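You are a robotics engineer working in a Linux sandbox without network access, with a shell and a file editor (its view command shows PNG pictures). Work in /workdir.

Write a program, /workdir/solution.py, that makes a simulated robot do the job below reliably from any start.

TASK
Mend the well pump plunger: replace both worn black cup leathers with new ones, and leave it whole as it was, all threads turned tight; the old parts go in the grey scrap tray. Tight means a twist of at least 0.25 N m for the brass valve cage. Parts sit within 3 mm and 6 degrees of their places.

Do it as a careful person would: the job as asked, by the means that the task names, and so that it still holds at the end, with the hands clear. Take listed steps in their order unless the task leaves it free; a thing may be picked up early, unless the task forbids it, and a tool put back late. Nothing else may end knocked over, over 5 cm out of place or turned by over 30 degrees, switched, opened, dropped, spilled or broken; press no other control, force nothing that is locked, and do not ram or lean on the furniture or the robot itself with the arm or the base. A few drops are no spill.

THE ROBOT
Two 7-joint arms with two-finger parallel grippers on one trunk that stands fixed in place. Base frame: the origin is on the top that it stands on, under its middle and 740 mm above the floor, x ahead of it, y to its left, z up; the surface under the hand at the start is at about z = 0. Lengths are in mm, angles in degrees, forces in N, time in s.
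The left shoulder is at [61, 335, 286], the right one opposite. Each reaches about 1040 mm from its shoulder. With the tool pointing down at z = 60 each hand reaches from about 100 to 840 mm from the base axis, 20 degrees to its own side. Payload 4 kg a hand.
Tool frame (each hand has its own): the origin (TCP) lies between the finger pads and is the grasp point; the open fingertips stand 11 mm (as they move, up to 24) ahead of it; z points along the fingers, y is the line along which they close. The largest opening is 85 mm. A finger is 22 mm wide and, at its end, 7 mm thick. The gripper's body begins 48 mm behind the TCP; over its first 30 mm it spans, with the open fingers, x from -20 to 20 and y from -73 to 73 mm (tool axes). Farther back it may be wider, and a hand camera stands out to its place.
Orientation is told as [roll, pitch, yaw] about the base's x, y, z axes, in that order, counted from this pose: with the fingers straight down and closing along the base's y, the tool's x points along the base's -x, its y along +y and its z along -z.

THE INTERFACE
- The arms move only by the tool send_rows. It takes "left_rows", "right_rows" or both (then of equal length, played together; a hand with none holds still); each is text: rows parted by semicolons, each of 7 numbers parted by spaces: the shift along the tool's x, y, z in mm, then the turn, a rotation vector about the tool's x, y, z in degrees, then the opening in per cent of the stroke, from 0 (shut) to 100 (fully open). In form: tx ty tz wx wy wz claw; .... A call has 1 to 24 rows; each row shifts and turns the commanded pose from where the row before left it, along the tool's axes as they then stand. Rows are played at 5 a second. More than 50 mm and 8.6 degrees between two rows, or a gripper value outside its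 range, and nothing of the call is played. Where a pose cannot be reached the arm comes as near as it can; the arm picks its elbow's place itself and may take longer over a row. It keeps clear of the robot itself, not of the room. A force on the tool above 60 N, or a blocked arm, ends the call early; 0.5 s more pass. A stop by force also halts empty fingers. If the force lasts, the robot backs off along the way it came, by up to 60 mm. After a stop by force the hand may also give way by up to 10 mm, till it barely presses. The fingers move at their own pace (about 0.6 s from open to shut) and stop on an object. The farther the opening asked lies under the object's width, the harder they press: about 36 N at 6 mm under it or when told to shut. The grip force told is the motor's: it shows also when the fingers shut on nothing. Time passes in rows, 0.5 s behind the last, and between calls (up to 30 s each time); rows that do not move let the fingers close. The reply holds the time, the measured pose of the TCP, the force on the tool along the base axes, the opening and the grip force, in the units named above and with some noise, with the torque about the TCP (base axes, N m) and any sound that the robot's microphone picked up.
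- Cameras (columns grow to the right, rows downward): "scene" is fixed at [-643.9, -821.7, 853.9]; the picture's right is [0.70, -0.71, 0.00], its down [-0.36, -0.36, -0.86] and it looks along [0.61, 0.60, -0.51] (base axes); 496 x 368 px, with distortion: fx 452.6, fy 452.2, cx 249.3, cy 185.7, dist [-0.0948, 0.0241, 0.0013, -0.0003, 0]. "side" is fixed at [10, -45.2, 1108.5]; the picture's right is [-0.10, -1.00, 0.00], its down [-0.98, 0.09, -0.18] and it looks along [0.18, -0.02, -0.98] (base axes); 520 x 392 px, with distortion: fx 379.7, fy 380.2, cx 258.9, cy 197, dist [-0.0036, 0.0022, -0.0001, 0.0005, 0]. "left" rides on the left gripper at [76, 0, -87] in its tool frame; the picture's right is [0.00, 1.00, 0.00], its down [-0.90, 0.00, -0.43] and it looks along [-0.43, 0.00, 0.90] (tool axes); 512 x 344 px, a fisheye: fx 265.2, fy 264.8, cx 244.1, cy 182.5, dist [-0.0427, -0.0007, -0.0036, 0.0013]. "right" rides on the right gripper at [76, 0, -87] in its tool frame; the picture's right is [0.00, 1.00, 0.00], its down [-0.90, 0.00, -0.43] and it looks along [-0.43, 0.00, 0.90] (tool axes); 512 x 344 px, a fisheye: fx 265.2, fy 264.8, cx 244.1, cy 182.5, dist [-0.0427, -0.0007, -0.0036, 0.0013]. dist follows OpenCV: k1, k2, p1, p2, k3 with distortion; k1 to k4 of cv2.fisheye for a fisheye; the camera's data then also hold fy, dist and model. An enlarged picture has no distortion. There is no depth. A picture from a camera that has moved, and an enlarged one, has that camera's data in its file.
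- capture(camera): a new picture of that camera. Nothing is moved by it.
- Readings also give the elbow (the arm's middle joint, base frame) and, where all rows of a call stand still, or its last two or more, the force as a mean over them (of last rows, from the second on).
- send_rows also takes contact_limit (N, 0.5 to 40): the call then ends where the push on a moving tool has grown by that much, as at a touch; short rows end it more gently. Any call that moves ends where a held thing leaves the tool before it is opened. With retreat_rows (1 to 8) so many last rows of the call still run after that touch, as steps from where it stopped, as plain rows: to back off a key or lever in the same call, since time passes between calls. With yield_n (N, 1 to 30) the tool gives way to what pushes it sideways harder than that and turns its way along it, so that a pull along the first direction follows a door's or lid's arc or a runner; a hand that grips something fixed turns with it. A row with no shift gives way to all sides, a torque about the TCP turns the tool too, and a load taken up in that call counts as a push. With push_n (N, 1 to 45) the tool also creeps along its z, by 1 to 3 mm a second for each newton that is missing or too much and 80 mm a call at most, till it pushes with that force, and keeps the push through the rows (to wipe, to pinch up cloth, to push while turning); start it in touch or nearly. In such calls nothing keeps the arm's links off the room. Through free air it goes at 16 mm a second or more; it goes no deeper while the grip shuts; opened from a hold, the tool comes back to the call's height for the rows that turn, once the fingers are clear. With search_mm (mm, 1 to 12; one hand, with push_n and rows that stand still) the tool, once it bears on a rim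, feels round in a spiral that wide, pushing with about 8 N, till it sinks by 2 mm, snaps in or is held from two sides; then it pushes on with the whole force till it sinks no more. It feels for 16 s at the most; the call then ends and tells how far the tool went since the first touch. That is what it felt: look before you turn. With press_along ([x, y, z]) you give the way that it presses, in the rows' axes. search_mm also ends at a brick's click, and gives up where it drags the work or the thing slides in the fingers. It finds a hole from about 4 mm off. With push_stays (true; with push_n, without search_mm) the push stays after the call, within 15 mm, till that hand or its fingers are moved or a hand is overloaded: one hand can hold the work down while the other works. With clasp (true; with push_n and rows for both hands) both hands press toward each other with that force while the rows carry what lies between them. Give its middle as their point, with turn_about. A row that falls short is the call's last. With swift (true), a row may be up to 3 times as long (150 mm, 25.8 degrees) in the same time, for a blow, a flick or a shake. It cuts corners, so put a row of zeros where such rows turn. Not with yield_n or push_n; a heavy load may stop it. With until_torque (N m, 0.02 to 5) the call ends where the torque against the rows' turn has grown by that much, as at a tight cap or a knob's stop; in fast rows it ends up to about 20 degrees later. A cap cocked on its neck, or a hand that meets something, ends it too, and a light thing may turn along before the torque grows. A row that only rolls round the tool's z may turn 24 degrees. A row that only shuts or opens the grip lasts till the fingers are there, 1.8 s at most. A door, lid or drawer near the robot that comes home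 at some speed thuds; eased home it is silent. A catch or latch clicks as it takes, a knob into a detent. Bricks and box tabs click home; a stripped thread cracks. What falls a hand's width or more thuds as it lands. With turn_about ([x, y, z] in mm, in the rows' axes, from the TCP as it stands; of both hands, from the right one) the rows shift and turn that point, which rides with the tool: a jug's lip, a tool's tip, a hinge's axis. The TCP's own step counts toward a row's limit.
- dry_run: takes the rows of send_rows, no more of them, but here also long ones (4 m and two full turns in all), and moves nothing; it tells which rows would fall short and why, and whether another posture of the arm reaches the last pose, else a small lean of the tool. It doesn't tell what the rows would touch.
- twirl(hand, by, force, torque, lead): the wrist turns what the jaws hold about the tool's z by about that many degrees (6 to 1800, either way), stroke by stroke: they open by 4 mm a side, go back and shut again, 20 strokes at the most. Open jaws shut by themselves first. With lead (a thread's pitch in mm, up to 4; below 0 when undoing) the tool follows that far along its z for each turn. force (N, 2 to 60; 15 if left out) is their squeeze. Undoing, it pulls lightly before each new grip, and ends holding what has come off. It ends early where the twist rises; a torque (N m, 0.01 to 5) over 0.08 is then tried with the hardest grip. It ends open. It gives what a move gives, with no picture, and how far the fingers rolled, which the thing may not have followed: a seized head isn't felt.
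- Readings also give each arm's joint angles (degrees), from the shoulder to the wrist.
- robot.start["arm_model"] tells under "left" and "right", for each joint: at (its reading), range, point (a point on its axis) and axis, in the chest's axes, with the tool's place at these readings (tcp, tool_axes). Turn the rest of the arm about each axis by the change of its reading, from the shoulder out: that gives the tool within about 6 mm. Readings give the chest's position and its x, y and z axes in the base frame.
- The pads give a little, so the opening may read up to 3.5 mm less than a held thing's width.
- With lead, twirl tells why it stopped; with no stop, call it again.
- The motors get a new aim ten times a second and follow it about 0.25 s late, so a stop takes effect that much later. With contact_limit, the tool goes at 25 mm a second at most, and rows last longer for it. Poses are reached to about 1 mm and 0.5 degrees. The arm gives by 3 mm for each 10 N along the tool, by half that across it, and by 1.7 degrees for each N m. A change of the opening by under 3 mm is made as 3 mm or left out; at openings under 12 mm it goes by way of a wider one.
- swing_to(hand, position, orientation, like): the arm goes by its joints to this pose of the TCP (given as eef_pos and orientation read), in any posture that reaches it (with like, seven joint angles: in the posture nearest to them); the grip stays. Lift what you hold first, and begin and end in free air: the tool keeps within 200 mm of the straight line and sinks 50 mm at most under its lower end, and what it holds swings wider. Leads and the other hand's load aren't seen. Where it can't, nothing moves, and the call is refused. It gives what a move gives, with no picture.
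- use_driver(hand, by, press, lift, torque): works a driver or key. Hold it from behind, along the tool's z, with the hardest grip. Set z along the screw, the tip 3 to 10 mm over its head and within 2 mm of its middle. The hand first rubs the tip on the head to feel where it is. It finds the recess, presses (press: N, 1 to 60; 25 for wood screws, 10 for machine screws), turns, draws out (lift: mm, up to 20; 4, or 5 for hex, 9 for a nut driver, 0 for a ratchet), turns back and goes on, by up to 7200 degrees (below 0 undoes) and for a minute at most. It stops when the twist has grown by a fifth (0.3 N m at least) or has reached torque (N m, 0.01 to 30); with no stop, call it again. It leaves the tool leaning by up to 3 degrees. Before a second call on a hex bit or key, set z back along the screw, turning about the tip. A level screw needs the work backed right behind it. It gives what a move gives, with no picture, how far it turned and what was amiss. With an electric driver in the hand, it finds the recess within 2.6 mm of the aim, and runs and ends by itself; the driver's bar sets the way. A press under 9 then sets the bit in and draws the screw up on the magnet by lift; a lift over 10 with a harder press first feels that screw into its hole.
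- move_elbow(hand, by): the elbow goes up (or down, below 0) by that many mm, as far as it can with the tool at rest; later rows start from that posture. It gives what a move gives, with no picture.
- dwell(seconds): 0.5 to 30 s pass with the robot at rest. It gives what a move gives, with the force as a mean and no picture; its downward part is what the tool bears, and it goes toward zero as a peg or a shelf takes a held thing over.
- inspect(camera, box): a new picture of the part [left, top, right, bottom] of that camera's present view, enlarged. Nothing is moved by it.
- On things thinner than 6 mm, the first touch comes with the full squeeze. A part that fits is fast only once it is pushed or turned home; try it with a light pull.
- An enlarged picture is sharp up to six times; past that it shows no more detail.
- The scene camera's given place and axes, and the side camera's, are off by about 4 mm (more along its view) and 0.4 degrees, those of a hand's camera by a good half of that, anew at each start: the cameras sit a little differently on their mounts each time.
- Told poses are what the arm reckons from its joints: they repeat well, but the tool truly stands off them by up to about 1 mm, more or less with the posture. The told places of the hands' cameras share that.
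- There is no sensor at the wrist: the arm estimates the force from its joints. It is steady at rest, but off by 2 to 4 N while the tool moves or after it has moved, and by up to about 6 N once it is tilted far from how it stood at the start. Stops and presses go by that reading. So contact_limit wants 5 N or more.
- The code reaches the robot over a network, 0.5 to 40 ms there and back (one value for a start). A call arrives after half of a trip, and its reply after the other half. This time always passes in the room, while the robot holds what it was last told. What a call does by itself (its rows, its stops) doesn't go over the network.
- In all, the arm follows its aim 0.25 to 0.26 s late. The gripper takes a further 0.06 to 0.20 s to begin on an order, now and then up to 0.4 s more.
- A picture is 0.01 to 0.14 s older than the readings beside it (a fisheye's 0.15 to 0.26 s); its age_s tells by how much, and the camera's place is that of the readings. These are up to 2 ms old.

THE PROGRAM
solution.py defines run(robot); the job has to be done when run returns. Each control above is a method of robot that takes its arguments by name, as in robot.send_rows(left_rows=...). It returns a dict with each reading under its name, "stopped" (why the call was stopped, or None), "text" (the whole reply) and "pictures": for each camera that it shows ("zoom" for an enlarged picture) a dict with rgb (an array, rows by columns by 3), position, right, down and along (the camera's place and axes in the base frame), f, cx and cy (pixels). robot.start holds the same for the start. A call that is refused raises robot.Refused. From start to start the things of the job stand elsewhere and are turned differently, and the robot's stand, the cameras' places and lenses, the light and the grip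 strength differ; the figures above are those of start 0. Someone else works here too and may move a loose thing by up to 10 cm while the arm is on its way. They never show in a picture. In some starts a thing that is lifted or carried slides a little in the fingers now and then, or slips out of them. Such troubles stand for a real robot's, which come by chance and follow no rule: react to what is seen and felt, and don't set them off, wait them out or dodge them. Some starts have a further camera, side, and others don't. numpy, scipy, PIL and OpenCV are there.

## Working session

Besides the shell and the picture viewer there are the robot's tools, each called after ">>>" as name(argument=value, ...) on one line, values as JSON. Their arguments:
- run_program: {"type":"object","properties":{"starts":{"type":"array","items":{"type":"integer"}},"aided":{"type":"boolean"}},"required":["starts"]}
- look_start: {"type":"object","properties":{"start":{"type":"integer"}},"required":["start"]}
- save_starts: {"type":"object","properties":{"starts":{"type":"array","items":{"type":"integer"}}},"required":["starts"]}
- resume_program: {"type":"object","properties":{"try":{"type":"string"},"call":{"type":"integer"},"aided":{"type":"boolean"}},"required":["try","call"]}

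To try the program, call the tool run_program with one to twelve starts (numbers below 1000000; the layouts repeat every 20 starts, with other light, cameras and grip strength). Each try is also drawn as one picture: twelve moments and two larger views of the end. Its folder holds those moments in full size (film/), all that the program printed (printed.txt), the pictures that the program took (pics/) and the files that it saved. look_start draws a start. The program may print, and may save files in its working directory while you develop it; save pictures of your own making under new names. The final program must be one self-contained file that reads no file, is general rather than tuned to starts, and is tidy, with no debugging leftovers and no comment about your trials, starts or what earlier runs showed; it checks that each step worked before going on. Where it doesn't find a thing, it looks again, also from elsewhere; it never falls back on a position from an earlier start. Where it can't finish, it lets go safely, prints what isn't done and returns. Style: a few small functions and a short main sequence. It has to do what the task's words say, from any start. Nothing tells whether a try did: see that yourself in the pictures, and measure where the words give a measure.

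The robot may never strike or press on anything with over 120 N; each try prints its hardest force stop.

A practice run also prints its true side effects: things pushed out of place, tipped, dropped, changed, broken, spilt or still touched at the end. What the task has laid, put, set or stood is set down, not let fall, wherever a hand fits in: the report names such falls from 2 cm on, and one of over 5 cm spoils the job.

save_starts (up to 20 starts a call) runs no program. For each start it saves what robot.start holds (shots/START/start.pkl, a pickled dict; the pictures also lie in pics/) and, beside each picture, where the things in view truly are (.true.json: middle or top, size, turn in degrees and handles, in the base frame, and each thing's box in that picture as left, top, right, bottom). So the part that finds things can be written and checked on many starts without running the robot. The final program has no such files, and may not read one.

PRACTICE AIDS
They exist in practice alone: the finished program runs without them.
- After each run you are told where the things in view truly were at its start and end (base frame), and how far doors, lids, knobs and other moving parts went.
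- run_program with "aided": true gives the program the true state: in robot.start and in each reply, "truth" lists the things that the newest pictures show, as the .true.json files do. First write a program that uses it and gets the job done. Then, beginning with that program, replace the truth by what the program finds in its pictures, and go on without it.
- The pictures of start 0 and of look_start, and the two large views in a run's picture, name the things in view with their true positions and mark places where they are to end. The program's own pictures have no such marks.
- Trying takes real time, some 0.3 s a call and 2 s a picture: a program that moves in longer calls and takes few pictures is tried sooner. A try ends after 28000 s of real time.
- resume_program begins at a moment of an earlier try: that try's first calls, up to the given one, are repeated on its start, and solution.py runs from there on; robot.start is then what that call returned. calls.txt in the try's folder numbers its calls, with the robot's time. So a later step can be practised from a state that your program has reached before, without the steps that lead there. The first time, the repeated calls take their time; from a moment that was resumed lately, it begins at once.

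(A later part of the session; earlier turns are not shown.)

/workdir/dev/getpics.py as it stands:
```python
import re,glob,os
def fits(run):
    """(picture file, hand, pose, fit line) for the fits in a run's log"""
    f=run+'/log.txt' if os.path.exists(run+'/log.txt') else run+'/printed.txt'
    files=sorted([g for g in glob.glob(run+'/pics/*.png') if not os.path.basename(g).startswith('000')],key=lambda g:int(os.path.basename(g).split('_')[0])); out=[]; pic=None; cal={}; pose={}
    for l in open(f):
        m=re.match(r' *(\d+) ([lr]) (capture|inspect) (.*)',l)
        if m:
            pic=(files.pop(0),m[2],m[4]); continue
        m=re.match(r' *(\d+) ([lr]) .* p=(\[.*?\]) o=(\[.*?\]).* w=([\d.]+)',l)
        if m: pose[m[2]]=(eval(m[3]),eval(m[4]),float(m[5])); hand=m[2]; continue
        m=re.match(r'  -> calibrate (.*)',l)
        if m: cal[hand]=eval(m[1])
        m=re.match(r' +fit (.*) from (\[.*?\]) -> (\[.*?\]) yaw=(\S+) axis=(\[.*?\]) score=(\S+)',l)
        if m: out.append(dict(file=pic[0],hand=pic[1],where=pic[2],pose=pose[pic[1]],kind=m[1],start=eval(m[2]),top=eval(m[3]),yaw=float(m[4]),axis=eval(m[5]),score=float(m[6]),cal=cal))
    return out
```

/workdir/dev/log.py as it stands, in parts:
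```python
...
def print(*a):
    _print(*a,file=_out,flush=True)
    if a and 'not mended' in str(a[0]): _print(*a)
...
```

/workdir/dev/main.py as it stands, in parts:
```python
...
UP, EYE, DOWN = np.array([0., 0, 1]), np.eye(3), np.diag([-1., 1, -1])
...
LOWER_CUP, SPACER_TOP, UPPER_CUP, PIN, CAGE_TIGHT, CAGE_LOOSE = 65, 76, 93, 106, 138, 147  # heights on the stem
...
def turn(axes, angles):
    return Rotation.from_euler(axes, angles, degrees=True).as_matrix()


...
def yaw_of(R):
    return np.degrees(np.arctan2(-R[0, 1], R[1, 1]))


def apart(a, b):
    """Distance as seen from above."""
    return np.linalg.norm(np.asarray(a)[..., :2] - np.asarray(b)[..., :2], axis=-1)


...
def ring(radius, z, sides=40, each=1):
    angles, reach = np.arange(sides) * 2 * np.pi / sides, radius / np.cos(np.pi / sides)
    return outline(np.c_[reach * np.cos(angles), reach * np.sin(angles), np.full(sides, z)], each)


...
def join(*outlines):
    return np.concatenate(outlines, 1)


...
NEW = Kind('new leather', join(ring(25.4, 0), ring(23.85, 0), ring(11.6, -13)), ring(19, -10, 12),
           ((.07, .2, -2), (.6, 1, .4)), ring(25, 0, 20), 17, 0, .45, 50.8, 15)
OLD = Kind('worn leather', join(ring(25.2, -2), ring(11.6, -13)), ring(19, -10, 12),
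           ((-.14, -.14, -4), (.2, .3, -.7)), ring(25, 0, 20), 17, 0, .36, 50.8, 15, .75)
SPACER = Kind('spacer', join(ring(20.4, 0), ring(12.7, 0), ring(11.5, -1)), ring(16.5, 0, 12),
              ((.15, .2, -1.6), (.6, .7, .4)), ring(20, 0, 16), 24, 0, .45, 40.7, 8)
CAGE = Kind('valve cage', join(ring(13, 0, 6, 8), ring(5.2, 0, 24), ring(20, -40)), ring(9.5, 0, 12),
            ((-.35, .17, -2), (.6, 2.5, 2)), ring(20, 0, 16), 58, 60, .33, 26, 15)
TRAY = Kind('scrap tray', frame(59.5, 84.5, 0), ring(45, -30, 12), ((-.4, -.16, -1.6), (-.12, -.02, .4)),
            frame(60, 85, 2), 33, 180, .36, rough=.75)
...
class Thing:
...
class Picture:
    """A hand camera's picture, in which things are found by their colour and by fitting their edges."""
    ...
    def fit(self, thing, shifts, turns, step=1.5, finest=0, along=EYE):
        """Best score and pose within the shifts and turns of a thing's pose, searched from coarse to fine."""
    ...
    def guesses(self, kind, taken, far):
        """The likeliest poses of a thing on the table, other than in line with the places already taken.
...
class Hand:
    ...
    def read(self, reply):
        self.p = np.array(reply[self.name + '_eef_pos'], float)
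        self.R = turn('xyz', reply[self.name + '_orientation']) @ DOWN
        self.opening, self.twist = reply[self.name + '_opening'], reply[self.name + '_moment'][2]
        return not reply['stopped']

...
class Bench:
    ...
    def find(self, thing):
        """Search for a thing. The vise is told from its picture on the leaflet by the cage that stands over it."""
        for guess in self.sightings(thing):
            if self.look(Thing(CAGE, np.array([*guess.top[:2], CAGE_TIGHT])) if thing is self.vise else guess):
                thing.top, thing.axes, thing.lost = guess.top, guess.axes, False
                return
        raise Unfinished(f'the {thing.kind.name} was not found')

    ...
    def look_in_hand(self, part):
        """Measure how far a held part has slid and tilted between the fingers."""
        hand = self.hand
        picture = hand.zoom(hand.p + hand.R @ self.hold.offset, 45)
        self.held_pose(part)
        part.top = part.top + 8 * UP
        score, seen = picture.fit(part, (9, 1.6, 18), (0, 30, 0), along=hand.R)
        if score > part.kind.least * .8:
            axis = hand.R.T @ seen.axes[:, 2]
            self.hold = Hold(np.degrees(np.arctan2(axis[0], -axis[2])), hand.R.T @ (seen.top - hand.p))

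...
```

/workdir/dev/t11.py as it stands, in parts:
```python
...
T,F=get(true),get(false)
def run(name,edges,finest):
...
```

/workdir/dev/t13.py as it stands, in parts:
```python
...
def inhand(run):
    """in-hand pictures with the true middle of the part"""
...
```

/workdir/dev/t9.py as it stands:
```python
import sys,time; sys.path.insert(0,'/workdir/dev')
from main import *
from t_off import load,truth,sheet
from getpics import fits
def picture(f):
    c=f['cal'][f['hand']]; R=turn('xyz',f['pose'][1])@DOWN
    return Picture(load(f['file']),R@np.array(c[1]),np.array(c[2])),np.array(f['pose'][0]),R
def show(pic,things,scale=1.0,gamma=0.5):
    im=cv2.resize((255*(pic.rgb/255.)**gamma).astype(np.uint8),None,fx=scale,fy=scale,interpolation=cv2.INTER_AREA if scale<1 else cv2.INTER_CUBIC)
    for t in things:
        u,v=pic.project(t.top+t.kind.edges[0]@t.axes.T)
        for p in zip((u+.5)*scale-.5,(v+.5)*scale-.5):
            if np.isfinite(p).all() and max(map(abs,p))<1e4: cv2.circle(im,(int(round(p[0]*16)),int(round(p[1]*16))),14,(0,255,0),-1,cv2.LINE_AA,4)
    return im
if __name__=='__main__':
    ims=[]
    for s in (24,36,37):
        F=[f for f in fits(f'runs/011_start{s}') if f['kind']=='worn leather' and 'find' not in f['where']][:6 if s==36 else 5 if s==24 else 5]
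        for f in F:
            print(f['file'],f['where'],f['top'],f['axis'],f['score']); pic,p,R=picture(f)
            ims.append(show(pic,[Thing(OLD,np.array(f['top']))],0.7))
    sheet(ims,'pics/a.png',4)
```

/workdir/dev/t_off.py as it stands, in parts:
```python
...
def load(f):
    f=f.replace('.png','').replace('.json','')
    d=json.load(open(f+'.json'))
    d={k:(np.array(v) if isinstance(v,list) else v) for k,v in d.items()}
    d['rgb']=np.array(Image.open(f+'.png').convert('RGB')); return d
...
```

View /workdir/pics/a.png

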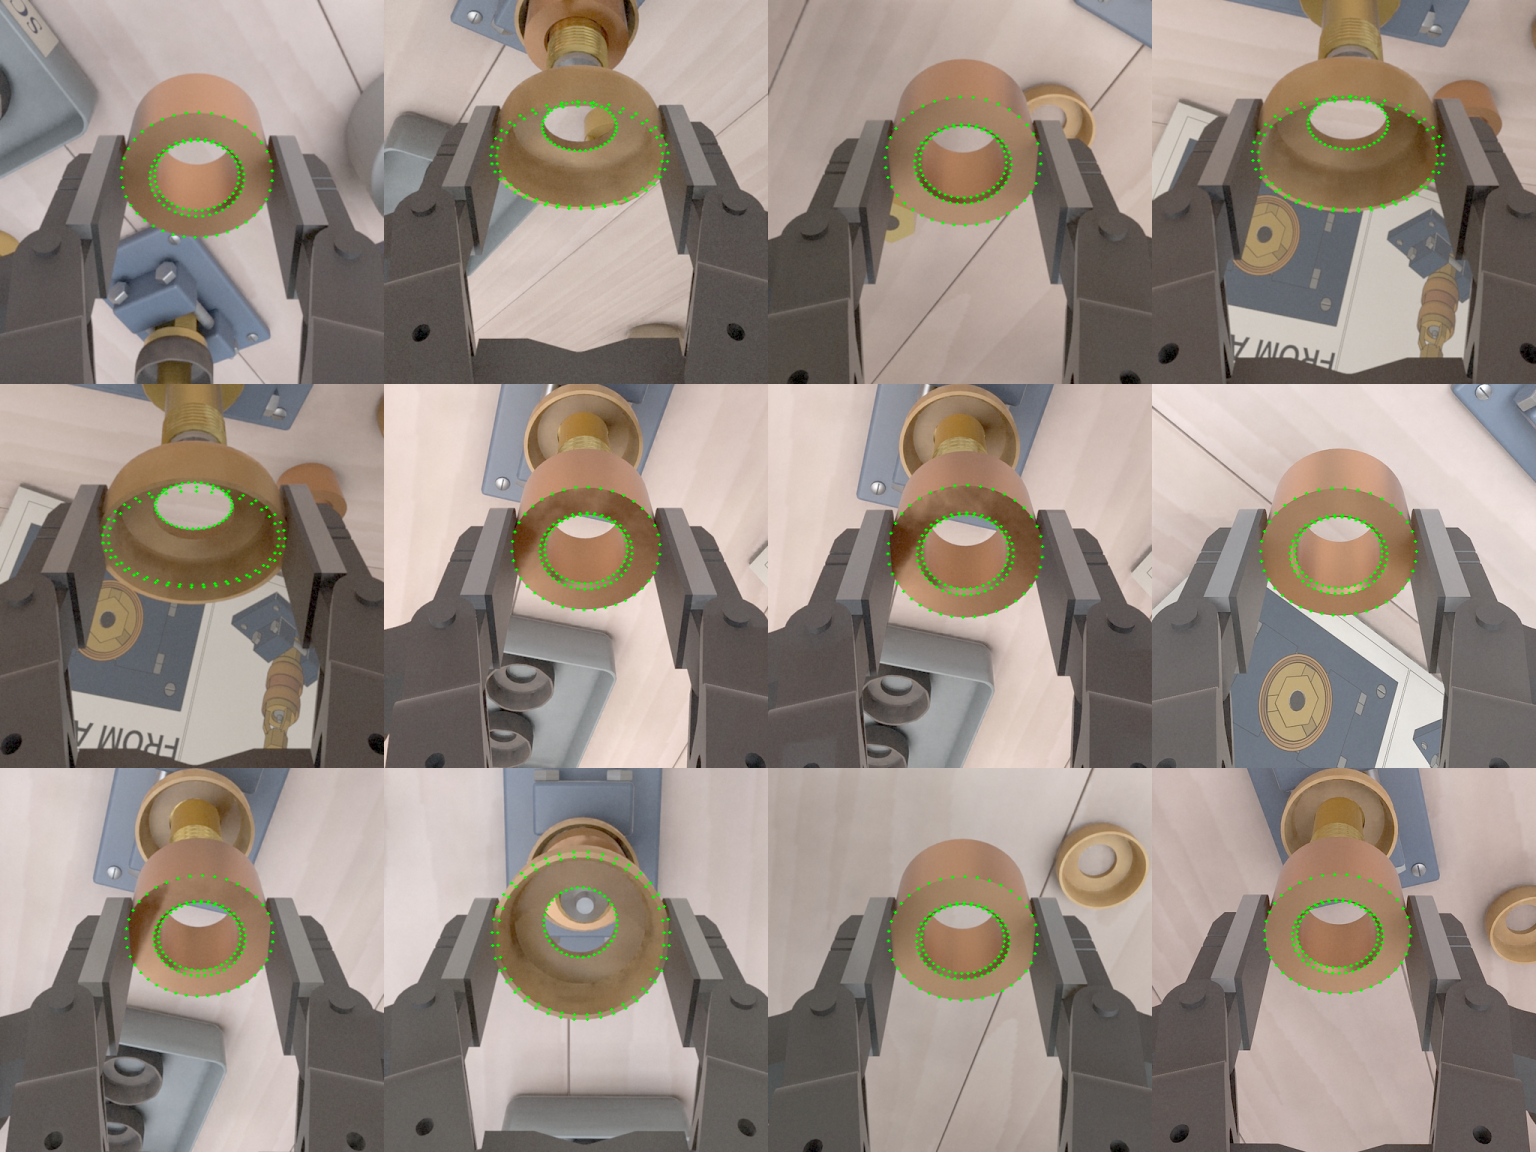

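```bash
cd /workdir && cat > dev/t14.py <<'EOF'
import sys,re,pickle; sys.path.insert(0,'/workdir/dev')
from t13 import *
A=pickle.load(open('dev/inhand.pkl','rb'))
def bench(name,kind,step=1.5,verbose=False,again=False):
    E=[];S=[]; t=time.process_time()
    for f in A:
        if f['kind']!=kind.name: continue
        if 'pic' not in f: f['pic']=picture(f)
        pic,p,R=f['pic']
        sc,seen=pic.fit(Thing(kind,np.array(f['start']),turn('z',f['yaw'])),(9,1.6,18),(0,30,0),step=step,along=R)
        if again: sc,seen=pic.fit(seen,(2.3,1.6,2.3),(0,6,0),step=.75,along=R)
        e=seen.top-kind.tall/2*seen.axes[:,2]-(f['true']-kind.tall/2*UP)
        E.append(turn('z',yaw_of(R)).T@e); S.append(sc)
    E=np.array(E); good=np.linalg.norm(E-np.median(E,0),axis=1)<3
    print(f'{name:28s} n={len(E)} bad={sum(~good)} mean',np.round(E[good].mean(0),2),'sd',np.round(E[good].std(0),2),'score',np.round([min(S),np.mean(S)],2),'cpu',round((time.process_time()-t)/len(E),2))
    if verbose: print(np.round(np.c_[E,S],2))
if __name__=='__main__':
    for k in NEW,SPACER,CAGE,OLD:
        bench(k.name,k); bench(k.name+' step1',k,1.0); bench(k.name+' again',k,again=True)
EOF
python3 dev/t14.py
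```

```text
new leather                  n=20 bad=2 mean [ 0.77  0.07 -1.59] sd [0.69 0.39 0.41] score [0.37 0.71] cpu 0.33
new leather step1            n=20 bad=0 mean [ 0.93  0.03 -1.57] sd [0.81 0.4  0.36] score [0.61 0.74] cpu 0.71
new leather again            n=20 bad=2 mean [ 0.8   0.07 -1.63] sd [0.71 0.39 0.37] score [0.37 0.71] cpu 0.53
spacer                       n=21 bad=1 mean [ 1.21  0.05 -2.02] sd [0.61 0.64 0.57] score [0.5  0.77] cpu 0.38
spacer step1                 n=21 bad=0 mean [ 1.06  0.1  -1.87] sd [0.43 0.67 0.41] score [0.56 0.79] cpu 0.71
spacer again                 n=21 bad=0 mean [ 1.    0.09 -1.8 ] sd [0.44 0.67 0.32] score [0.58 0.79] cpu 0.42
valve cage                   n=14 bad=0 mean [ 0.32 -0.04 -1.58] sd [0.6  0.54 0.47] score [0.58 0.61] cpu 0.28
valve cage step1             n=14 bad=0 mean [ 0.47 -0.03 -1.66] sd [0.68 0.55 0.72] score [0.58 0.61] cpu 0.53
valve cage again             n=14 bad=0 mean [ 0.3  -0.04 -1.56] sd [0.6  0.53 0.48] score [0.58 0.61] cpu 0.37
worn leather                 n=14 bad=3 mean [ 3.4  -0.03 -6.3 ] sd [1.18 0.61 0.71] score [0.5  0.65] cpu 0.15
worn leather step1           n=14 bad=1 mean [ 3.83 -0.04 -6.61] sd [0.76 0.61 1.29] score [0.48 0.58] cpu 0.41
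worn leather again           n=14 bad=3 mean [ 3.62 -0.03 -6.64] sd [1.09 0.61 0.53] score [0.52 0.66] cpu 0.17
```

```bash
cd /workdir && cat > dev/t15.py <<'EOF'
import sys,re,pickle; sys.path.insert(0,'/workdir/dev')
from t13 import *
C=[]
for s in (41,42,43,44,45,46,47,48):
    F=[f for f in fits(f'runs/012_start{s}') if 'calibrate' in f['where']]
    for h in 'rl':
        G=[f for f in F if f['hand']==h]
        C.append([(Picture(load(f['file'])),turn('xyz',f['pose'][1])@DOWN,f) for f in G])
def cal(kind):
    out=[];S=[]
    for G in C:
        rows=[];seen=[]
        for pic,R,f in G:
            sc,cage=pic.fit(Thing(kind,np.array(f['top']),turn('z',f['yaw'])),(3,3,4.5),(0,0,3),1.5); S.append(sc)
            rows.append(np.c_[EYE[:,:2],-R]); seen.append((cage.top,cage.top-pic.position))
        height=np.mean([top[2] for top,_ in seen])
        tops=[top+ray*(height-top[2])/ray[2]-CAGE_TIGHT*UP for top,ray in seen]
        out.append(np.linalg.lstsq(np.vstack(rows),np.concatenate(tops),rcond=None)[0])
    return np.array(out),np.mean(S)
base,_=cal(CAGE)
print(np.round(base,2))
def tr(name,*e):
    o,s=cal(CAGE._replace(edges=join(*e))); print(name,'score',round(s,3),'d mount',np.round((o-base).mean(0)[2:],2),'sd',np.round((o-base).std(0)[2:],2),'stem err',np.round(np.sqrt(((o[:,:2]-np.round(o[:,:2],-1))**2).mean()),2),flush=True)
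for af in 13,13.15,13.3: tr(f'af{af}',ring(af,0,6,8),ring(5.2,0,24),ring(20,-40))
for r in 5,5.4: tr(f'hole{r}',ring(13,0,6,8),ring(r,0,24),ring(20,-40))
for r,z in (20.3,-40),(20,-38),(20,-42),(19.7,-40): tr(f'ring{r},{z}',ring(13,0,6,8),ring(5.2,0,24),ring(r,z))
tr('noring',ring(13,0,6,8),ring(5.2,0,24))
EOF
python3 dev/t15.py
```

```text
[[ 2.0991e+02  5.0050e+01  2.6000e-01  1.0000e-01  6.0000e-01]
 [ 2.1067e+02  4.9820e+01 -8.5000e-01 -8.0000e-01  5.9800e+00]
 [ 2.6005e+02  5.0070e+01 -2.1100e+00 -1.8800e+00  4.7000e+00]
 [ 2.6012e+02  5.0230e+01 -5.2700e+00 -8.0000e-02  6.3900e+00]
 [ 2.1060e+02  3.0000e-01  1.4000e-01 -1.8300e+00  2.4200e+00]
 [ 2.1052e+02  8.6000e-01 -3.3600e+00  1.7800e+00  5.2800e+00]
 [ 2.1019e+02 -3.0000e-02 -1.7700e+00  5.6000e-01  1.5400e+00]
 [ 2.0952e+02 -2.3000e-01 -2.2600e+00 -1.0800e+00  2.3700e+00]
 [ 3.0927e+02 -5.0230e+01  9.0000e-01 -1.0000e-01  2.0000e+00]
 [ 3.0974e+02 -4.9930e+01 -3.9000e-01 -7.8000e-01  3.5900e+00]
 [ 2.0953e+02 -4.9590e+01 -1.6400e+00  1.5700e+00  6.7000e-01]
 [ 2.0984e+02 -4.9670e+01  7.6000e-01  1.8400e+00  1.2400e+00]
 [ 2.0985e+02  5.0630e+01  2.6000e-01  1.0000e+00 -2.1000e+00]
 [ 2.0908e+02  5.0290e+01  2.0000e-02 -7.0000e-02  2.3600e+00]
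 [ 2.5943e+02  4.9600e+01 -3.2700e+00 -9.0000e-02  4.0700e+00]
 [ 2.5962e+02  5.0230e+01 -5.4000e-01 -1.6100e+00  2.7400e+00]]
af13 score 0.534 d mount [0. 0. 0.] sd [0. 0. 0.] stem err 0.42
af13.15 score 0.458 d mount [ 0.1   0.01 -0.33] sd [0.2  0.08 0.42] stem err 0.44
af13.3 score 0.421 d mount [ 0.09 -0.01 -0.34] sd [0.3  0.12 0.64] stem err 0.42
hole5 score 0.475 d mount [-0.04 -0.02  0.06] sd [0.15 0.07 0.35] stem err 0.44
hole5.4 score 0.592 d mount [ 0.21  0.01 -0.28] sd [0.24 0.04 0.48] stem err 0.42
ring20.3,-40 score 0.656 d mount [ 0.55  0.01 -0.99] sd [0.13 0.07 0.26] stem err 0.42
ring20,-38 score 0.534 d mount [-0.3   0.03  0.37] sd [0.43 0.06 0.74] stem err 0.42
ring20,-42 score 0.591 d mount [ 0.88  0.01 -1.6 ] sd [0.18 0.05 0.33] stem err 0.42
ring19.7,-40 score 0.469 d mount [-0.25  0.02  0.42] sd [0.33 0.07 0.62] stem err 0.43
noring score 0.759 d mount [ 0.91  0.01 -1.67] sd [0.23 0.05 0.43] stem err 0.42
```

```bash
cd /workdir && python3 - <<'EOF'
s=open('dev/t15.py').read()
s=s[:s.index('for af in')].replace("print(np.round(base,2))","")
s+='''
for af,h in (13,5.4),(13,5.55),(12.9,5.4),(12.8,5.4): tr(f'noring af{af} h{h}',ring(af,0,6,8),ring(h,0,24))
for r,z in (20.4,-40),(20.4,-41),(20.2,-41),(20.2,-42),(20.6,-40),(20.4,-42): tr(f'ring{r},{z}',ring(13,0,6,8),ring(5.4,0,24),ring(r,z))
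'''
open('dev/t15b.py','w').write(s)
EOF
python3 dev/t15b.py
```

```text
noring af13 h5.4 score 0.939 d mount [ 0.94  0.01 -1.67] sd [0.25 0.04 0.47] stem err 0.41
noring af13 h5.55 score 0.901 d mount [ 1.14  0.   -2.06] sd [0.25 0.05 0.45] stem err 0.41
noring af12.9 h5.4 score 0.954 d mount [ 0.46  0.01 -0.72] sd [0.23 0.04 0.42] stem err 0.41
noring af12.8 h5.4 score 0.95 d mount [-0.03  0.    0.24] sd [0.24 0.03 0.43] stem err 0.41
ring20.4,-40 score 0.801 d mount [ 0.76  0.01 -1.34] sd [0.14 0.05 0.27] stem err 0.41
ring20.4,-41 score 0.754 d mount [ 1.05  0.01 -1.86] sd [0.19 0.05 0.35] stem err 0.41
ring20.2,-41 score 0.726 d mount [ 0.82  0.01 -1.43] sd [0.15 0.04 0.28] stem err 0.42
ring20.2,-42 score 0.711 d mount [ 1.1   0.01 -1.97] sd [0.23 0.04 0.4 ] stem err 0.41
ring20.6,-40 score 0.823 d mount [ 1.11  0.01 -2.  ] sd [0.18 0.05 0.35] stem err 0.41
ring20.4,-42 score 0.69 d mount [ 1.13  0.01 -2.02] sd [0.28 0.04 0.5 ] stem err 0.41
```

```bash
cd /workdir && sed -i 's/ring(5.2, 0, 24), ring(20, -40))/ring(5.4, 0, 24), ring(20.5, -40))/; s/(9, 1.6, 18), (0, 30, 0), along=hand.R)/(9, 1.6, 18), (0, 30, 0), 1, along=hand.R)/' dev/main.py && cat > dev/t16.py <<'EOF'
import sys; sys.path.insert(0,'/workdir/dev')
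from t14 import *
for f in A:
    pic,p,R=picture(f); pic.position=pic.position+R@(.93,0,-1.67); f['pic']=pic,p,R
for k in NEW,SPACER,CAGE,OLD: bench(k.name,k,1)
v=lambda k,*e:k._replace(edges=join(*e))
bench('new +low hole',v(NEW,ring(25.4,0),ring(23.85,0),ring(11.6,-13),ring(11.6,-17)),1)
for z in -12,-14,-15: bench(f'new +outer {z}',v(NEW,ring(25.4,0),ring(23.85,0),ring(11.6,-13),ring(25,z,20)),1)
bench('spacer +bottom',v(SPACER,ring(20.4,0),ring(12.7,0),ring(11.5,-1),ring(20.4,-24,20)),1)
bench('old both holes',v(OLD,ring(25.2,-2),ring(11.6,-13,20),ring(11.6,-17,20)),1)
bench('old both holes full',v(OLD,ring(25.2,-2),ring(11.6,-13),ring(11.6,-17)),1)
bench('old low hole',v(OLD,ring(25.2,-2),ring(11.6,-16)),1)
bench('old small hole',v(OLD,ring(25.2,-2),ring(11.2,-15)),1)
bench('old small hole+outer',v(OLD,ring(25.2,-2),ring(11.2,-15),ring(24.8,-14,20)),1)
bench('old hole+outer',v(OLD,ring(25.2,-2),ring(11.6,-13),ring(24.8,-14)),1)
bench('old 2rim',v(OLD,ring(25.3,-1),ring(25.3,-3),ring(11.6,-13)),1)
EOF
python3 dev/t16.py
```

```text
new leather                  n=20 bad=0 mean [-0.07  0.03  0.01] sd [0.64 0.4  0.3 ] score [0.61 0.74] cpu 0.74
spacer                       n=21 bad=1 mean [ 0.08  0.05 -0.09] sd [0.44 0.64 0.28] score [0.55 0.78] cpu 0.61
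valve cage                   n=14 bad=0 mean [ 0.26 -0.04 -0.65] sd [0.59 0.57 0.42] score [0.66 0.73] cpu 0.56
worn leather                 n=14 bad=2 mean [ 3.09  0.03 -5.26] sd [0.93 0.59 1.15] score [0.49 0.58] cpu 0.43
new +low hole                n=20 bad=0 mean [-0.    0.04 -0.03] sd [0.64 0.4  0.32] score [0.57 0.69] cpu 1.02
new +outer -12               n=20 bad=1 mean [-0.15  0.04  0.08] sd [0.67 0.39 0.31] score [0.45 0.65] cpu 0.89
new +outer -14               n=20 bad=1 mean [-0.08  0.04 -0.01] sd [0.66 0.4  0.33] score [0.41 0.67] cpu 0.92
new +outer -15               n=20 bad=0 mean [-0.01  0.03 -0.03] sd [0.67 0.39 0.33] score [0.54 0.66] cpu 0.86
spacer +bottom               n=21 bad=0 mean [ 0.13  0.09 -0.16] sd [0.38 0.67 0.34] score [0.55 0.73] cpu 0.69
old both holes               n=14 bad=4 mean [ 2.28 -0.09 -0.91] sd [1.32 0.68 1.25] score [0.41 0.46] cpu 0.42
old both holes full          n=14 bad=4 mean [ 1.85  0.04 -0.75] sd [1.23 0.62 0.88] score [0.36 0.47] cpu 0.58
old low hole                 n=14 bad=2 mean [ 3.63 -0.11 -2.72] sd [0.59 0.69 0.85] score [0.5 0.6] cpu 0.44
old small hole               n=14 bad=2 mean [ 0.64 -0.08  0.58] sd [0.77 0.67 0.81] score [0.5  0.64] cpu 0.41
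old small hole+outer         n=14 bad=1 mean [ 0.28 -0.06  0.91] sd [0.71 0.62 1.12] score [0.46 0.56] cpu 0.51
old hole+outer               n=14 bad=1 mean [ 1.86 -0.12 -4.02] sd [0.79 0.65 0.73] score [0.37 0.47] cpu 0.56
old 2rim                     n=14 bad=1 mean [ 1.91 -0.12 -3.83] sd [0.54 0.75 0.96] score [0.43 0.5 ] cpu 0.53
```

```bash
cd /workdir && cat > dev/t17.py <<'EOF'
import sys; sys.path.insert(0,'/workdir/dev')
import t11
from t11 import *
for s in (41,42,43,45,46,47,48):
    for f in fits(f'runs/012_start{s}'):
        if f['kind']=='worn leather' and 'in_hand' not in f['where']: t11.T.append((f,picture(f)[0]))
t11.T.sort(key=lambda x:x[0]['start'][2])
np.set_printoptions(linewidth=200)
run('now',OLD.edges,.75)
run('small hole',join(ring(25.2,-2),ring(11.2,-15)),.75)
run('small hole+outer',join(ring(25.2,-2),ring(11.2,-15),ring(24.8,-14,20)),.75)
EOF
python3 dev/t17.py; for s in 41 42 43 45 46 47 48; do grep -E 'fit' runs/012_start$s/log.txt | awk '{print $2,$3}' >/dev/null; done; python3 - <<'EOF'
import sys; sys.path.insert(0,'/workdir/dev')
from getpics import fits
import collections,numpy as np
D=collections.defaultdict(list)
for s in (41,42,43,44,45,46,47,48):
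    for f in fits(f'/workdir/runs/012_start{s}'):
        if not f['where'].startswith('view<sight'): D[f['kind'],f['where'],'stem' if f['top'][2]>60 else ''].append(f['score'])
for k in sorted(D): print(k,len(D[k]),np.round(np.percentile(D[k],[0,10,50,100]),2))
EOF
```

```text
now 0.75 true [0.74 0.78 0.78 0.72 0.58 0.85 0.83 0.68 0.74 0.88 0.85 0.65 0.79 0.97 0.74 0.73 0.74 0.71 0.75 0.69 0.78 0.79 0.89 0.71 0.84 0.88 0.79 0.74 0.74 0.72 0.73 0.61 0.69 0.76 0.82 0.61 0.5  0.63 0.57
 0.55 0.51 0.58 0.58 0.5  0.58 0.59 0.6  0.66 0.6  0.64 0.59 0.6  0.58 0.54] false [0.55 0.16 0.54 0.16 0.2  0.42 0.21 0.4  0.15 0.31] z [66, 65, 66, 66, 66, 66, 66, 66, 65, 96, 93, 93, 93, 94, 95, 94, 95, 94, 94]
small hole 0.75 true [0.77 0.81 0.8  0.76 0.64 0.8  0.79 0.65 0.76 0.75 0.74 0.67 0.78 0.74 0.77 0.67 0.69 0.84 0.72 0.74 0.74 0.79 0.75 0.69 0.7  0.75 0.76 0.69 0.69 0.82 0.72 0.6  0.69 0.75 0.69 0.6  0.51 0.58 0.6
 0.55 0.52 0.61 0.57 0.49 0.56 0.55 0.61 0.64 0.59 0.61 0.62 0.6  0.59 0.52] false [0.4  0.2  0.34 0.16 0.21 0.42 0.18 0.41 0.17 0.29] z [66, 66, 66, 66, 67, 65, 66, 66, 64, 94, 93, 94, 93, 94, 94, 94, 94, 93, 93]
small hole+outer 0.75 true [0.7  0.74 0.74 0.67 0.58 0.71 0.7  0.63 0.64 0.68 0.67 0.6  0.69 0.72 0.68 0.57 0.61 0.77 0.68 0.63 0.65 0.71 0.67 0.6  0.6  0.69 0.72 0.61 0.59 0.74 0.66 0.53 0.6  0.69 0.63 0.56 0.49 0.52 0.55
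 0.53 0.47 0.55 0.52 0.43 0.55 0.53 0.59 0.6  0.54 0.6  0.59 0.57 0.56 0.51] false [0.39 0.17 0.42 0.13 0.18 0.38 0.14 0.38 0.14 0.3 ] z [66, 66, 66, 66, 67, 66, 66, 66, 64, 94, 94, 94, 93, 94, 94, 94, 94, 93, 93]
('new leather', 'zoom<look<find', '') 18 [0.67 0.74 0.89 0.98]
('new leather', 'zoom<look<put', 'stem') 14 [0.68 0.71 0.81 0.91]
('new leather', 'zoom<look<take', '') 16 [0.51 0.57 0.74 0.98]
('new leather', 'zoom<look_in_hand<set_down', 'stem') 20 [0.41 0.61 0.7  0.95]
('scrap tray', 'view<zoom<look', '') 14 [0.37 0.44 0.47 0.52]
('scrap tray', 'zoom<look<find', '') 19 [0.19 0.31 0.66 0.84]
('spacer', 'zoom<look<find', '') 1 [0.89 0.89 0.89 0.89]
('spacer', 'zoom<look<put', '') 7 [0.6  0.62 0.72 0.88]
('spacer', 'zoom<look<put', 'stem') 7 [0.57 0.58 0.63 0.75]
('spacer', 'zoom<look<take', '') 8 [0.58 0.61 0.76 0.97]
('spacer', 'zoom<look<take', 'stem') 7 [0.54 0.56 0.61 0.71]
('spacer', 'zoom<look_in_hand<set_down', 'stem') 21 [0.47 0.7  0.76 0.93]
('valve cage', 'zoom<calibrate<survey', 'stem') 48 [0.46 0.49 0.53 0.65]
('valve cage', 'zoom<look<find', 'stem') 8 [0.53 0.54 0.6  0.78]
('valve cage', 'zoom<look<put', '') 7 [0.59 0.6  0.64 0.67]
('valve cage', 'zoom<look<put', 'stem') 7 [0.6  0.61 0.69 0.75]
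('valve cage', 'zoom<look<release_cage', 'stem') 181 [0.53 0.58 0.64 0.75]
('valve cage', 'zoom<look<take', '') 7 [0.65 0.66 0.73 0.77]
('valve cage', 'zoom<look<take', 'stem') 8 [0.58 0.58 0.62 0.64]
('valve cage', 'zoom<look_in_hand<set_down', 'stem') 14 [0.58 0.58 0.6  0.65]
('worn leather', 'zoom<look<check_scrap', '') 14 [0.71 0.74 0.78 0.96]
('worn leather', 'zoom<look<put', '') 14 [0.6  0.66 0.73 0.85]
('worn leather', 'zoom<look<take', 'stem') 14 [0.5  0.51 0.59 0.66]
('worn leather', 'zoom<look_in_hand<set_down', 'stem') 14 [0.5  0.54 0.65 0.8 ]
```

```bash
cd /workdir && for s in 41 42 43 45 46 47 48; do echo "## $s"; awk '/-> screw_on/{f=1} f' runs/012_start$s/log.txt | grep -E 'fit scrap|inspect|go<travel<sight' | sed -e 's/ axis=\[0.0, 0.0, 1.0\]//' -e 's/ F=.*//' -e 's/ cpu.*//'| cut -c1-150 | grep -B1 -A1 -E 'inspect.*find|sight' | grep -v '^--' | head -12; done; grep -n -B8 -A3 'take False' runs/012_start48/log.txt | cut -c1-200 | sed -e 's/ M=.*//'
```

```text
## 41
 524 r go<travel<sightings          t=726.0 p=[223.5, -196.2, 300.9] o=[0.1, -0.2, -105.1]
       fit scrap tray from [240.0, -200.0, 33.0] -> [230.6, -200.0, 33.0] yaw=0.8 score=0.55 tint=[-0.15, -0.07, -0.57]
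       fit scrap tray from [285.0, -205.0, 33.0] -> [278.8, -208.1, 33.0] yaw=89.2 score=0.26 tint=[-0.02, -0.02, -0.4]
 528 r inspect zoom<look<find
       fit scrap tray from [230.6, -200.0, 33.0] -> [220.1, -200.0, 33.0] yaw=0.8 score=0.58 tint=[-0.16, -0.08, -0.79]
## 42
 485 r go<travel<sightings          t=675.5 p=[271.8, -203.0, 300.0] o=[0.1, 0.5, -105.0]
       fit scrap tray from [270.0, -200.0, 33.0] -> [270.6, -200.0, 33.0] yaw=-0.0 score=0.60 tint=[-0.16, -0.07, -0.49]
       fit scrap tray from [270.0, -275.0, 33.0] -> [269.4, -266.2, 33.0] yaw=-1.7 score=0.21 tint=[-0.1, -0.04, -0.55]
 489 r inspect zoom<look<find
       fit scrap tray from [270.6, -200.0, 33.0] -> [269.9, -200.0, 33.0] yaw=-0.0 score=0.72 tint=[-0.16, -0.07, -0.63]
## 43
 456 r go<travel<sightings          t=634.7 p=[223.6, -252.4, 299.7] o=[-0.5, 0.2, -119.9]
       fit scrap tray from [235.0, -250.0, 33.0] -> [231.2, -250.0, 33.0] yaw=0.4 score=0.52 tint=[-0.18, -0.09, -0.6]
       fit scrap tray from [280.0, -255.0, 33.0] -> [284.4, -257.5, 33.0] yaw=90.0 score=0.29 tint=[-0.08, -0.03, -0.35]
 460 r inspect zoom<look<find
       fit scrap tray from [231.2, -250.0, 33.0] -> [220.0, -250.8, 33.0] yaw=-0.1 score=0.66 tint=[-0.17, -0.09, -0.55]
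## 45
 427 r go<travel<sightings          t=591.3 p=[319.9, -299.8, 298.5] o=[-0.4, 0.3, -135.2]
       fit scrap tray from [345.0, -300.0, 33.0] -> [334.4, -300.0, 33.0] yaw=0.4 score=0.50 tint=[-0.13, -0.07, -0.68]
       fit scrap tray from [255.0, -300.0, 33.0] -> [253.1, -302.5, 33.0] yaw=3.8 score=0.17 tint=[-0.08, -0.04, -0.29]
 431 r inspect zoom<look<find
       fit scrap tray from [334.4, -300.0, 33.0] -> [332.9, -301.5, 33.0] yaw=-0.1 score=0.54 tint=[-0.15, -0.08, -0.73]
## 46
 511 l go<travel<sightings          t=686.0 p=[269.3, 90.1, 400.2] o=[-0.3, 10.2, 90.3]
 517 r go<travel<sightings          t=699.3 p=[269.5, -89.9, 400.6] o=[-0.1, 9.9, -90.0]
       fit scrap tray from [245.0, -295.0, 33.0] -> [245.6, -296.9, 33.0] yaw=89.6 score=0.38 tint=[-0.11, -0.07, -0.61]
       fit scrap tray from [150.0, -300.0, 33.0] -> [144.4, -296.9, 33.0] yaw=0.9 score=0.28 tint=[-0.05, -0.03, -0.52]
 521 r inspect zoom<look<find
       fit scrap tray from [245.6, -296.9, 33.0] -> [246.4, -296.9, 33.0] yaw=90.1 score=0.32 tint=[-0.14, -0.09, -0.51]
 523 r inspect zoom<look<find
       fit scrap tray from [193.8, -296.9, 33.0] -> [195.2, -296.9, 33.0] yaw=90.0 score=0.32 tint=[-0.17, -0.05, -0.79]
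 525 r inspect zoom<look<find
       fit scrap tray from [218.8, -363.1, 33.0] -> [219.5, -355.6, 33.0] yaw=-0.3 score=0.27 tint=[-0.18, -0.08, -0.85]
 527 r inspect zoom<look<find
       fit scrap tray from [144.4, -296.9, 33.0] -> [145.9, -297.6, 33.0] yaw=0.9 score=0.19 tint=[-0.08, -0.02, -0.46]
## 47
 521 r go<travel<sightings          t=688.4 p=[222.0, -199.0, 299.6] o=[0.3, 0.0, -104.7]
       fit scrap tray from [230.0, -200.0, 33.0] -> [230.6, -200.0, 33.0] yaw=1.3 score=0.55 tint=[-0.17, -0.09, -0.51]
       fit scrap tray from [235.0, -115.0, 33.0] -> [230.0, -113.1, 33.0] yaw=-0.0 score=0.28 tint=[-0.04, -0.02, -0.23]
 525 r inspect zoom<look<find
       fit scrap tray from [230.6, -200.0, 33.0] -> [219.4, -200.8, 33.0] yaw=0.3 score=0.64 tint=[-0.17, -0.08, -0.61]
## 48
 472 r go<travel<sightings          t=648.3 p=[273.6, -197.7, 301.1] o=[-0.1, -0.1, -104.6]
       fit scrap tray from [280.0, -200.0, 33.0] -> [279.4, -201.2, 33.0] yaw=0.8 score=0.53 tint=[-0.18, -0.09, -0.51]
       fit scrap tray from [280.0, -115.0, 33.0] -> [279.4, -115.0, 33.0] yaw=-0.4 score=0.25 tint=[-0.05, -0.03, -0.27]
 476 r inspect zoom<look<find
       fit scrap tray from [279.4, -201.2, 33.0] -> [268.9, -202.0, 33.0] yaw=-0.2 score=0.65 tint=[-0.17, -0.09, -0.45]
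342- 238 r go<lower<take                t=313.5 p=[276.9, 302.6, 36.6] o=[-0.1, 0.2, -75.2] F=[0.5, -0.6, 1.9]
343-        TRUTH new tan cup leather [([214.0, 301.0, 9.0], -69.0, 0)]
344- 239 r go<lower<take                t=314.9 p=[278.1, 302.6, 24.5] o=[-0.1, 0.3, -74.7] F=[1.5, -1.2, 1.1]
345-        TRUTH new tan cup leather [([228.0, 300.0, 24.0], -91.0, 62)]
346- 240 r grip<take<move               t=316.0 p=[276.1, 303.7, 28.3] o=[-0.5, 0.6, -74.5] F=[-1.6, -1.9, 5.6]
347-        TRUTH new tan cup leather [([235.0, 303.0, 24.0], -91.0, 66)]
348- 241 r grip<take<move               t=317.5 p=[276.1, 303.5, 28.4] o=[-0.7, 0.7, -74.5] F=[0.7, -0.9, 0.1]
349-        TRUTH new tan cup leather [([226.0, 304.0, 22.0], -85.0, 48)]
350:  -> take False
351-== find new leather
352- 242 r go<rise<travel               t=319.0 p=[274.9, 302.9, 195.5] o=[0.8, -0.5, -75.4] F=[0.4, -1.4, -0.6]
353-        TRUTH new tan cup leather [([214.0, 311.0, 9.0], -73.0, 0)]
```

```bash
cd /workdir && cat > dev/moved.py <<'EOF'
import sys,re,glob,numpy as np
for run in sys.argv[1:]:
    known={}; prev=None; cur=None
    import os
    f=run+'/log.txt' if os.path.exists(run+'/log.txt') else run+'/printed.txt'
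    for l in open(f):
        m=re.match(r' *(\d+) ([lr]) (\S+) +t=(\S+) p=(\[.*?\]) o=(\[.*?\]).* w=([\d.]+)',l)
        if m: prev,cur=cur,m; continue
        m=re.match(r' +TRUTH (.*?) (\[.*)',l)
        if m:
            for c,yaw,tilt in eval(m[2]):
                c=np.array(c); K=known.setdefault(m[1],[])
                if cur and c[2]<60 and K and min(np.linalg.norm(c-k) for k in K)>6:
                    p=np.array(eval(cur[5]))
                    if np.linalg.norm((c-p)[:2])>14 and cur[3].find('survey')<0 and int(cur[1])>30: print(run[-11:],m[1],c,tilt,'| call',cur[1],cur[3],cur[4],cur[5],'prev',prev[5])
                K.append(c)
EOF
python3 dev/moved.py runs/012* runs/011_start36 | cut -c1-200; grep -B12 -A0 'TRUTH new tan cup leather \[(\[214.0, 301' runs/012_start48/log.txt | cut -c1-140
```

```text
012_start42 bronze spacer [388. 197.  12.] 0 | call 282 go<take<move 367.3 [350.9, 154.5, 65.2] prev [351.7, 154.9, 116.1]
012_start47 new tan cup leather [ 92. 178.   8.] 0 | call 350 go<take<move 429.4 [71.1, 209.9, 51.7] prev [74.3, 209.6, 105.0]
012_start47 new tan cup leather [115. 141.   9.] 0 | call 351 go<lower<take 430.7 [71.1, 209.8, 39.0] prev [71.1, 209.9, 51.7]
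012_start48 new tan cup leather [225. 301.   9.] 0 | call 237 go<take<move 312.2 [278.0, 302.0, 50.3] prev [276.3, 304.4, 103.6]
012_start48 new tan cup leather [214. 301.   9.] 0 | call 238 go<lower<take 313.5 [276.9, 302.6, 36.6] prev [278.0, 302.0, 50.3]
012_start48 new tan cup leather [228. 300.  24.] 62 | call 239 go<lower<take 314.9 [278.1, 302.6, 24.5] prev [276.9, 302.6, 36.6]
012_start48 new tan cup leather [235. 303.  24.] 66 | call 240 grip<take<move 316.0 [276.1, 303.7, 28.3] prev [278.1, 302.6, 24.5]
012_start48 new tan cup leather [214. 311.   9.] 0 | call 242 go<rise<travel 319.0 [274.9, 302.9, 195.5] prev [276.1, 303.5, 28.4]
011_start36 new tan cup leather [223.  65.   9.] 0 | call 775 go<take<move 837.1 [276.0, 33.7, 50.6] prev [275.3, 33.0, 102.8]
011_start36 new tan cup leather [214.  71.   9.] 0 | call 776 go<lower<take 838.4 [275.4, 33.3, 36.5] prev [276.0, 33.7, 50.6]
  -> grasp ('right', 285, 0)
 229 l go<rise<leave                t=293.1 p=[269.0, -239.4, 200.3] o=[-0.2, -6.7, 60.2] F=[0.2, 1.2, -0.2] M=[-0.18, -0.02, -0.12] w=58.9 
 230 l go<leave<use                 t=296.1 p=[272.0, 89.6, 401.2] o=[0.1, 9.8, 89.5] F=[-0.9, 1.7, 0.2] M=[-0.32, -0.15, 0.0] w=58.9 q=[99,
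 231 l swing<park<leave             t=302.3 p=[259.8, 419.9, 500.0] o=[-0.1, 0.0, 142.9] F=[-0.1, 1.0, -0.1] M=[-0.25, -0.09, 0.01] w=58.9 q
 232 r swing<use<travel             t=305.9 p=[269.9, -89.7, 400.1] o=[0.0, 9.7, -89.9] F=[0.6, -0.9, -1.0] M=[0.13, 0.04, 0.09] w=85.2 q=[3
 233 r go<travel<take               t=309.0 p=[275.7, 306.3, 202.3] o=[-0.2, 0.3, -75.3] F=[-0.6, -0.9, -0.1] M=[0.11, -0.02, -0.01] w=65.1 
 234 r go<travel<take               t=310.1 p=[276.3, 304.4, 103.6] o=[0.2, -0.2, -74.7] F=[-0.1, -1.0, 1.1] M=[0.26, -0.03, 0.07] w=65.1 q=
 236 r inspect zoom<look<take
       fit new leather from [275.3, 304.9, 17.0] -> [277.7, 302.1, 17.0] yaw=-0.0 axis=[0.0, 0.0, 1.0] score=0.85 tint=[0.24, 0.4, -0.7] cpu
 237 r go<take<move                 t=312.2 p=[278.0, 302.0, 50.3] o=[0.2, -0.2, -75.2] F=[0.0, -0.8, 2.0] M=[-0.15, -0.04, 0.05] w=65.1 q=[
        TRUTH new tan cup leather [([225.0, 301.0, 9.0], -69.0, 0)]
 238 r go<lower<take                t=313.5 p=[276.9, 302.6, 36.6] o=[-0.1, 0.2, -75.2] F=[0.5, -0.6, 1.9] M=[0.0, 0.21, 0.05] w=65.1 q=[68,
        TRUTH new tan cup leather [([214.0, 301.0, 9.0], -69.0, 0)]
```

```bash
cd /workdir && cat > dev/t18.py <<'EOF'
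import sys; sys.path.insert(0,'/workdir/dev')
from t9 import *
P=[]
for s in (41,42,43,44,45,46,47,48):
    seenf=set()
    F=fits(f'runs/012_start{s}')
    for f in F:
        if f['kind']=='scrap tray' and f['where'].startswith('view<sight') and f['file'] not in seenf:
            seenf.add(f['file']); c=np.round(np.array(f['cal']['r'][0]),-1); P.append((s,f,picture(f)[0],c))
def tr(name,K):
    print(name)
    for s,f,pic,c in P:
        G=pic.guesses(K,[np.array([*c,73.])],c[0]+150); true=c+(10,-250)
        print('  ',s,f['hand'],round(f['pose'][0][2]),[(int(apart(g.top,true)),round(float(pic.fit(g,(4,4,0),(0,0,6))[0]),2)) for g in G],end='')
        if s%2==0 and f['pose'][0][2]<350: print()
    print()
tr('r54',TRAY._replace(skin=ring(54,-15,16),tints=((-.4,-.16,-1.6),(-.1,-.01,.4))))
tr('r54 tight',TRAY._replace(skin=ring(54,-15,16)))
EOF
python3 dev/t18.py
```

```text
r54
   41 r 399 [(5, 0.78), (29, 0.37), (374, 0.32), (24, 0.33)]   41 r 301 [(0, 0.64), (86, 0.31), (31, 0.28)]   42 r 400 [(6, 0.81), (24, 0.36), (34, 0.33), (469, 0.27)]   42 r 300 [(0, 0.6), (85, 0.26)]
   43 r 400 [(3, 0.81), (43, 0.35), (33, 0.31), (37, 0.29)]   43 r 300 [(1, 0.6), (85, 0.31), (33, 0.25)]   44 r 401 [(3, 0.73), (44, 0.32), (42, 0.28)]   45 r 400 [(3, 0.96), (37, 0.4), (29, 0.38), (44, 0.33)]   45 r 298 [(0, 0.66), (34, 0.3), (38, 0.27), (33, 0.26)]   46 r 400 [(5, 0.85), (29, 0.42), (41, 0.34), (24, 0.32)]   46 r 401 [(3, 0.83), (38, 0.38), (43, 0.32), (40, 0.3)]   46 r 400 [(1, 0.8), (31, 0.34), (90, 0.33), (38, 0.32)]   47 r 401 [(6, 0.79), (34, 0.35), (24, 0.33), (65, 0.27)]   47 r 300 [(0, 0.63), (87, 0.28)]   48 r 400 [(2, 0.78), (34, 0.36), (36, 0.35), (56, 0.26)]   48 r 301 [(1, 0.61), (241, 0.29), (85, 0.27)]

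r54 tight
   41 r 399 [(5, 0.78), (29, 0.37), (374, 0.32), (24, 0.33)]   41 r 301 [(0, 0.64), (31, 0.28)]   42 r 400 [(6, 0.81), (24, 0.36), (34, 0.33)]   42 r 300 [(0, 0.6)]
   43 r 400 [(3, 0.81), (43, 0.35), (33, 0.31), (37, 0.29)]   43 r 300 [(1, 0.6), (85, 0.31), (33, 0.25)]   44 r 401 [(3, 0.73), (44, 0.32), (42, 0.28)]   45 r 400 [(3, 0.96), (37, 0.4), (29, 0.38), (44, 0.33)]   45 r 298 [(0, 0.66), (34, 0.3), (33, 0.26)]   46 r 400 [(5, 0.85), (29, 0.42), (41, 0.34), (24, 0.32)]   46 r 401 [(3, 0.83), (38, 0.38), (43, 0.32), (40, 0.31)]   46 r 400 [(1, 0.8), (31, 0.34), (90, 0.33), (38, 0.32)]   47 r 401 [(6, 0.79), (34, 0.35), (24, 0.33), (65, 0.27)]   47 r 300 [(0, 0.63)]   48 r 400 [(2, 0.78), (34, 0.36), (36, 0.35), (56, 0.26)]   48 r 301 [(1, 0.61), (85, 0.27)]
```

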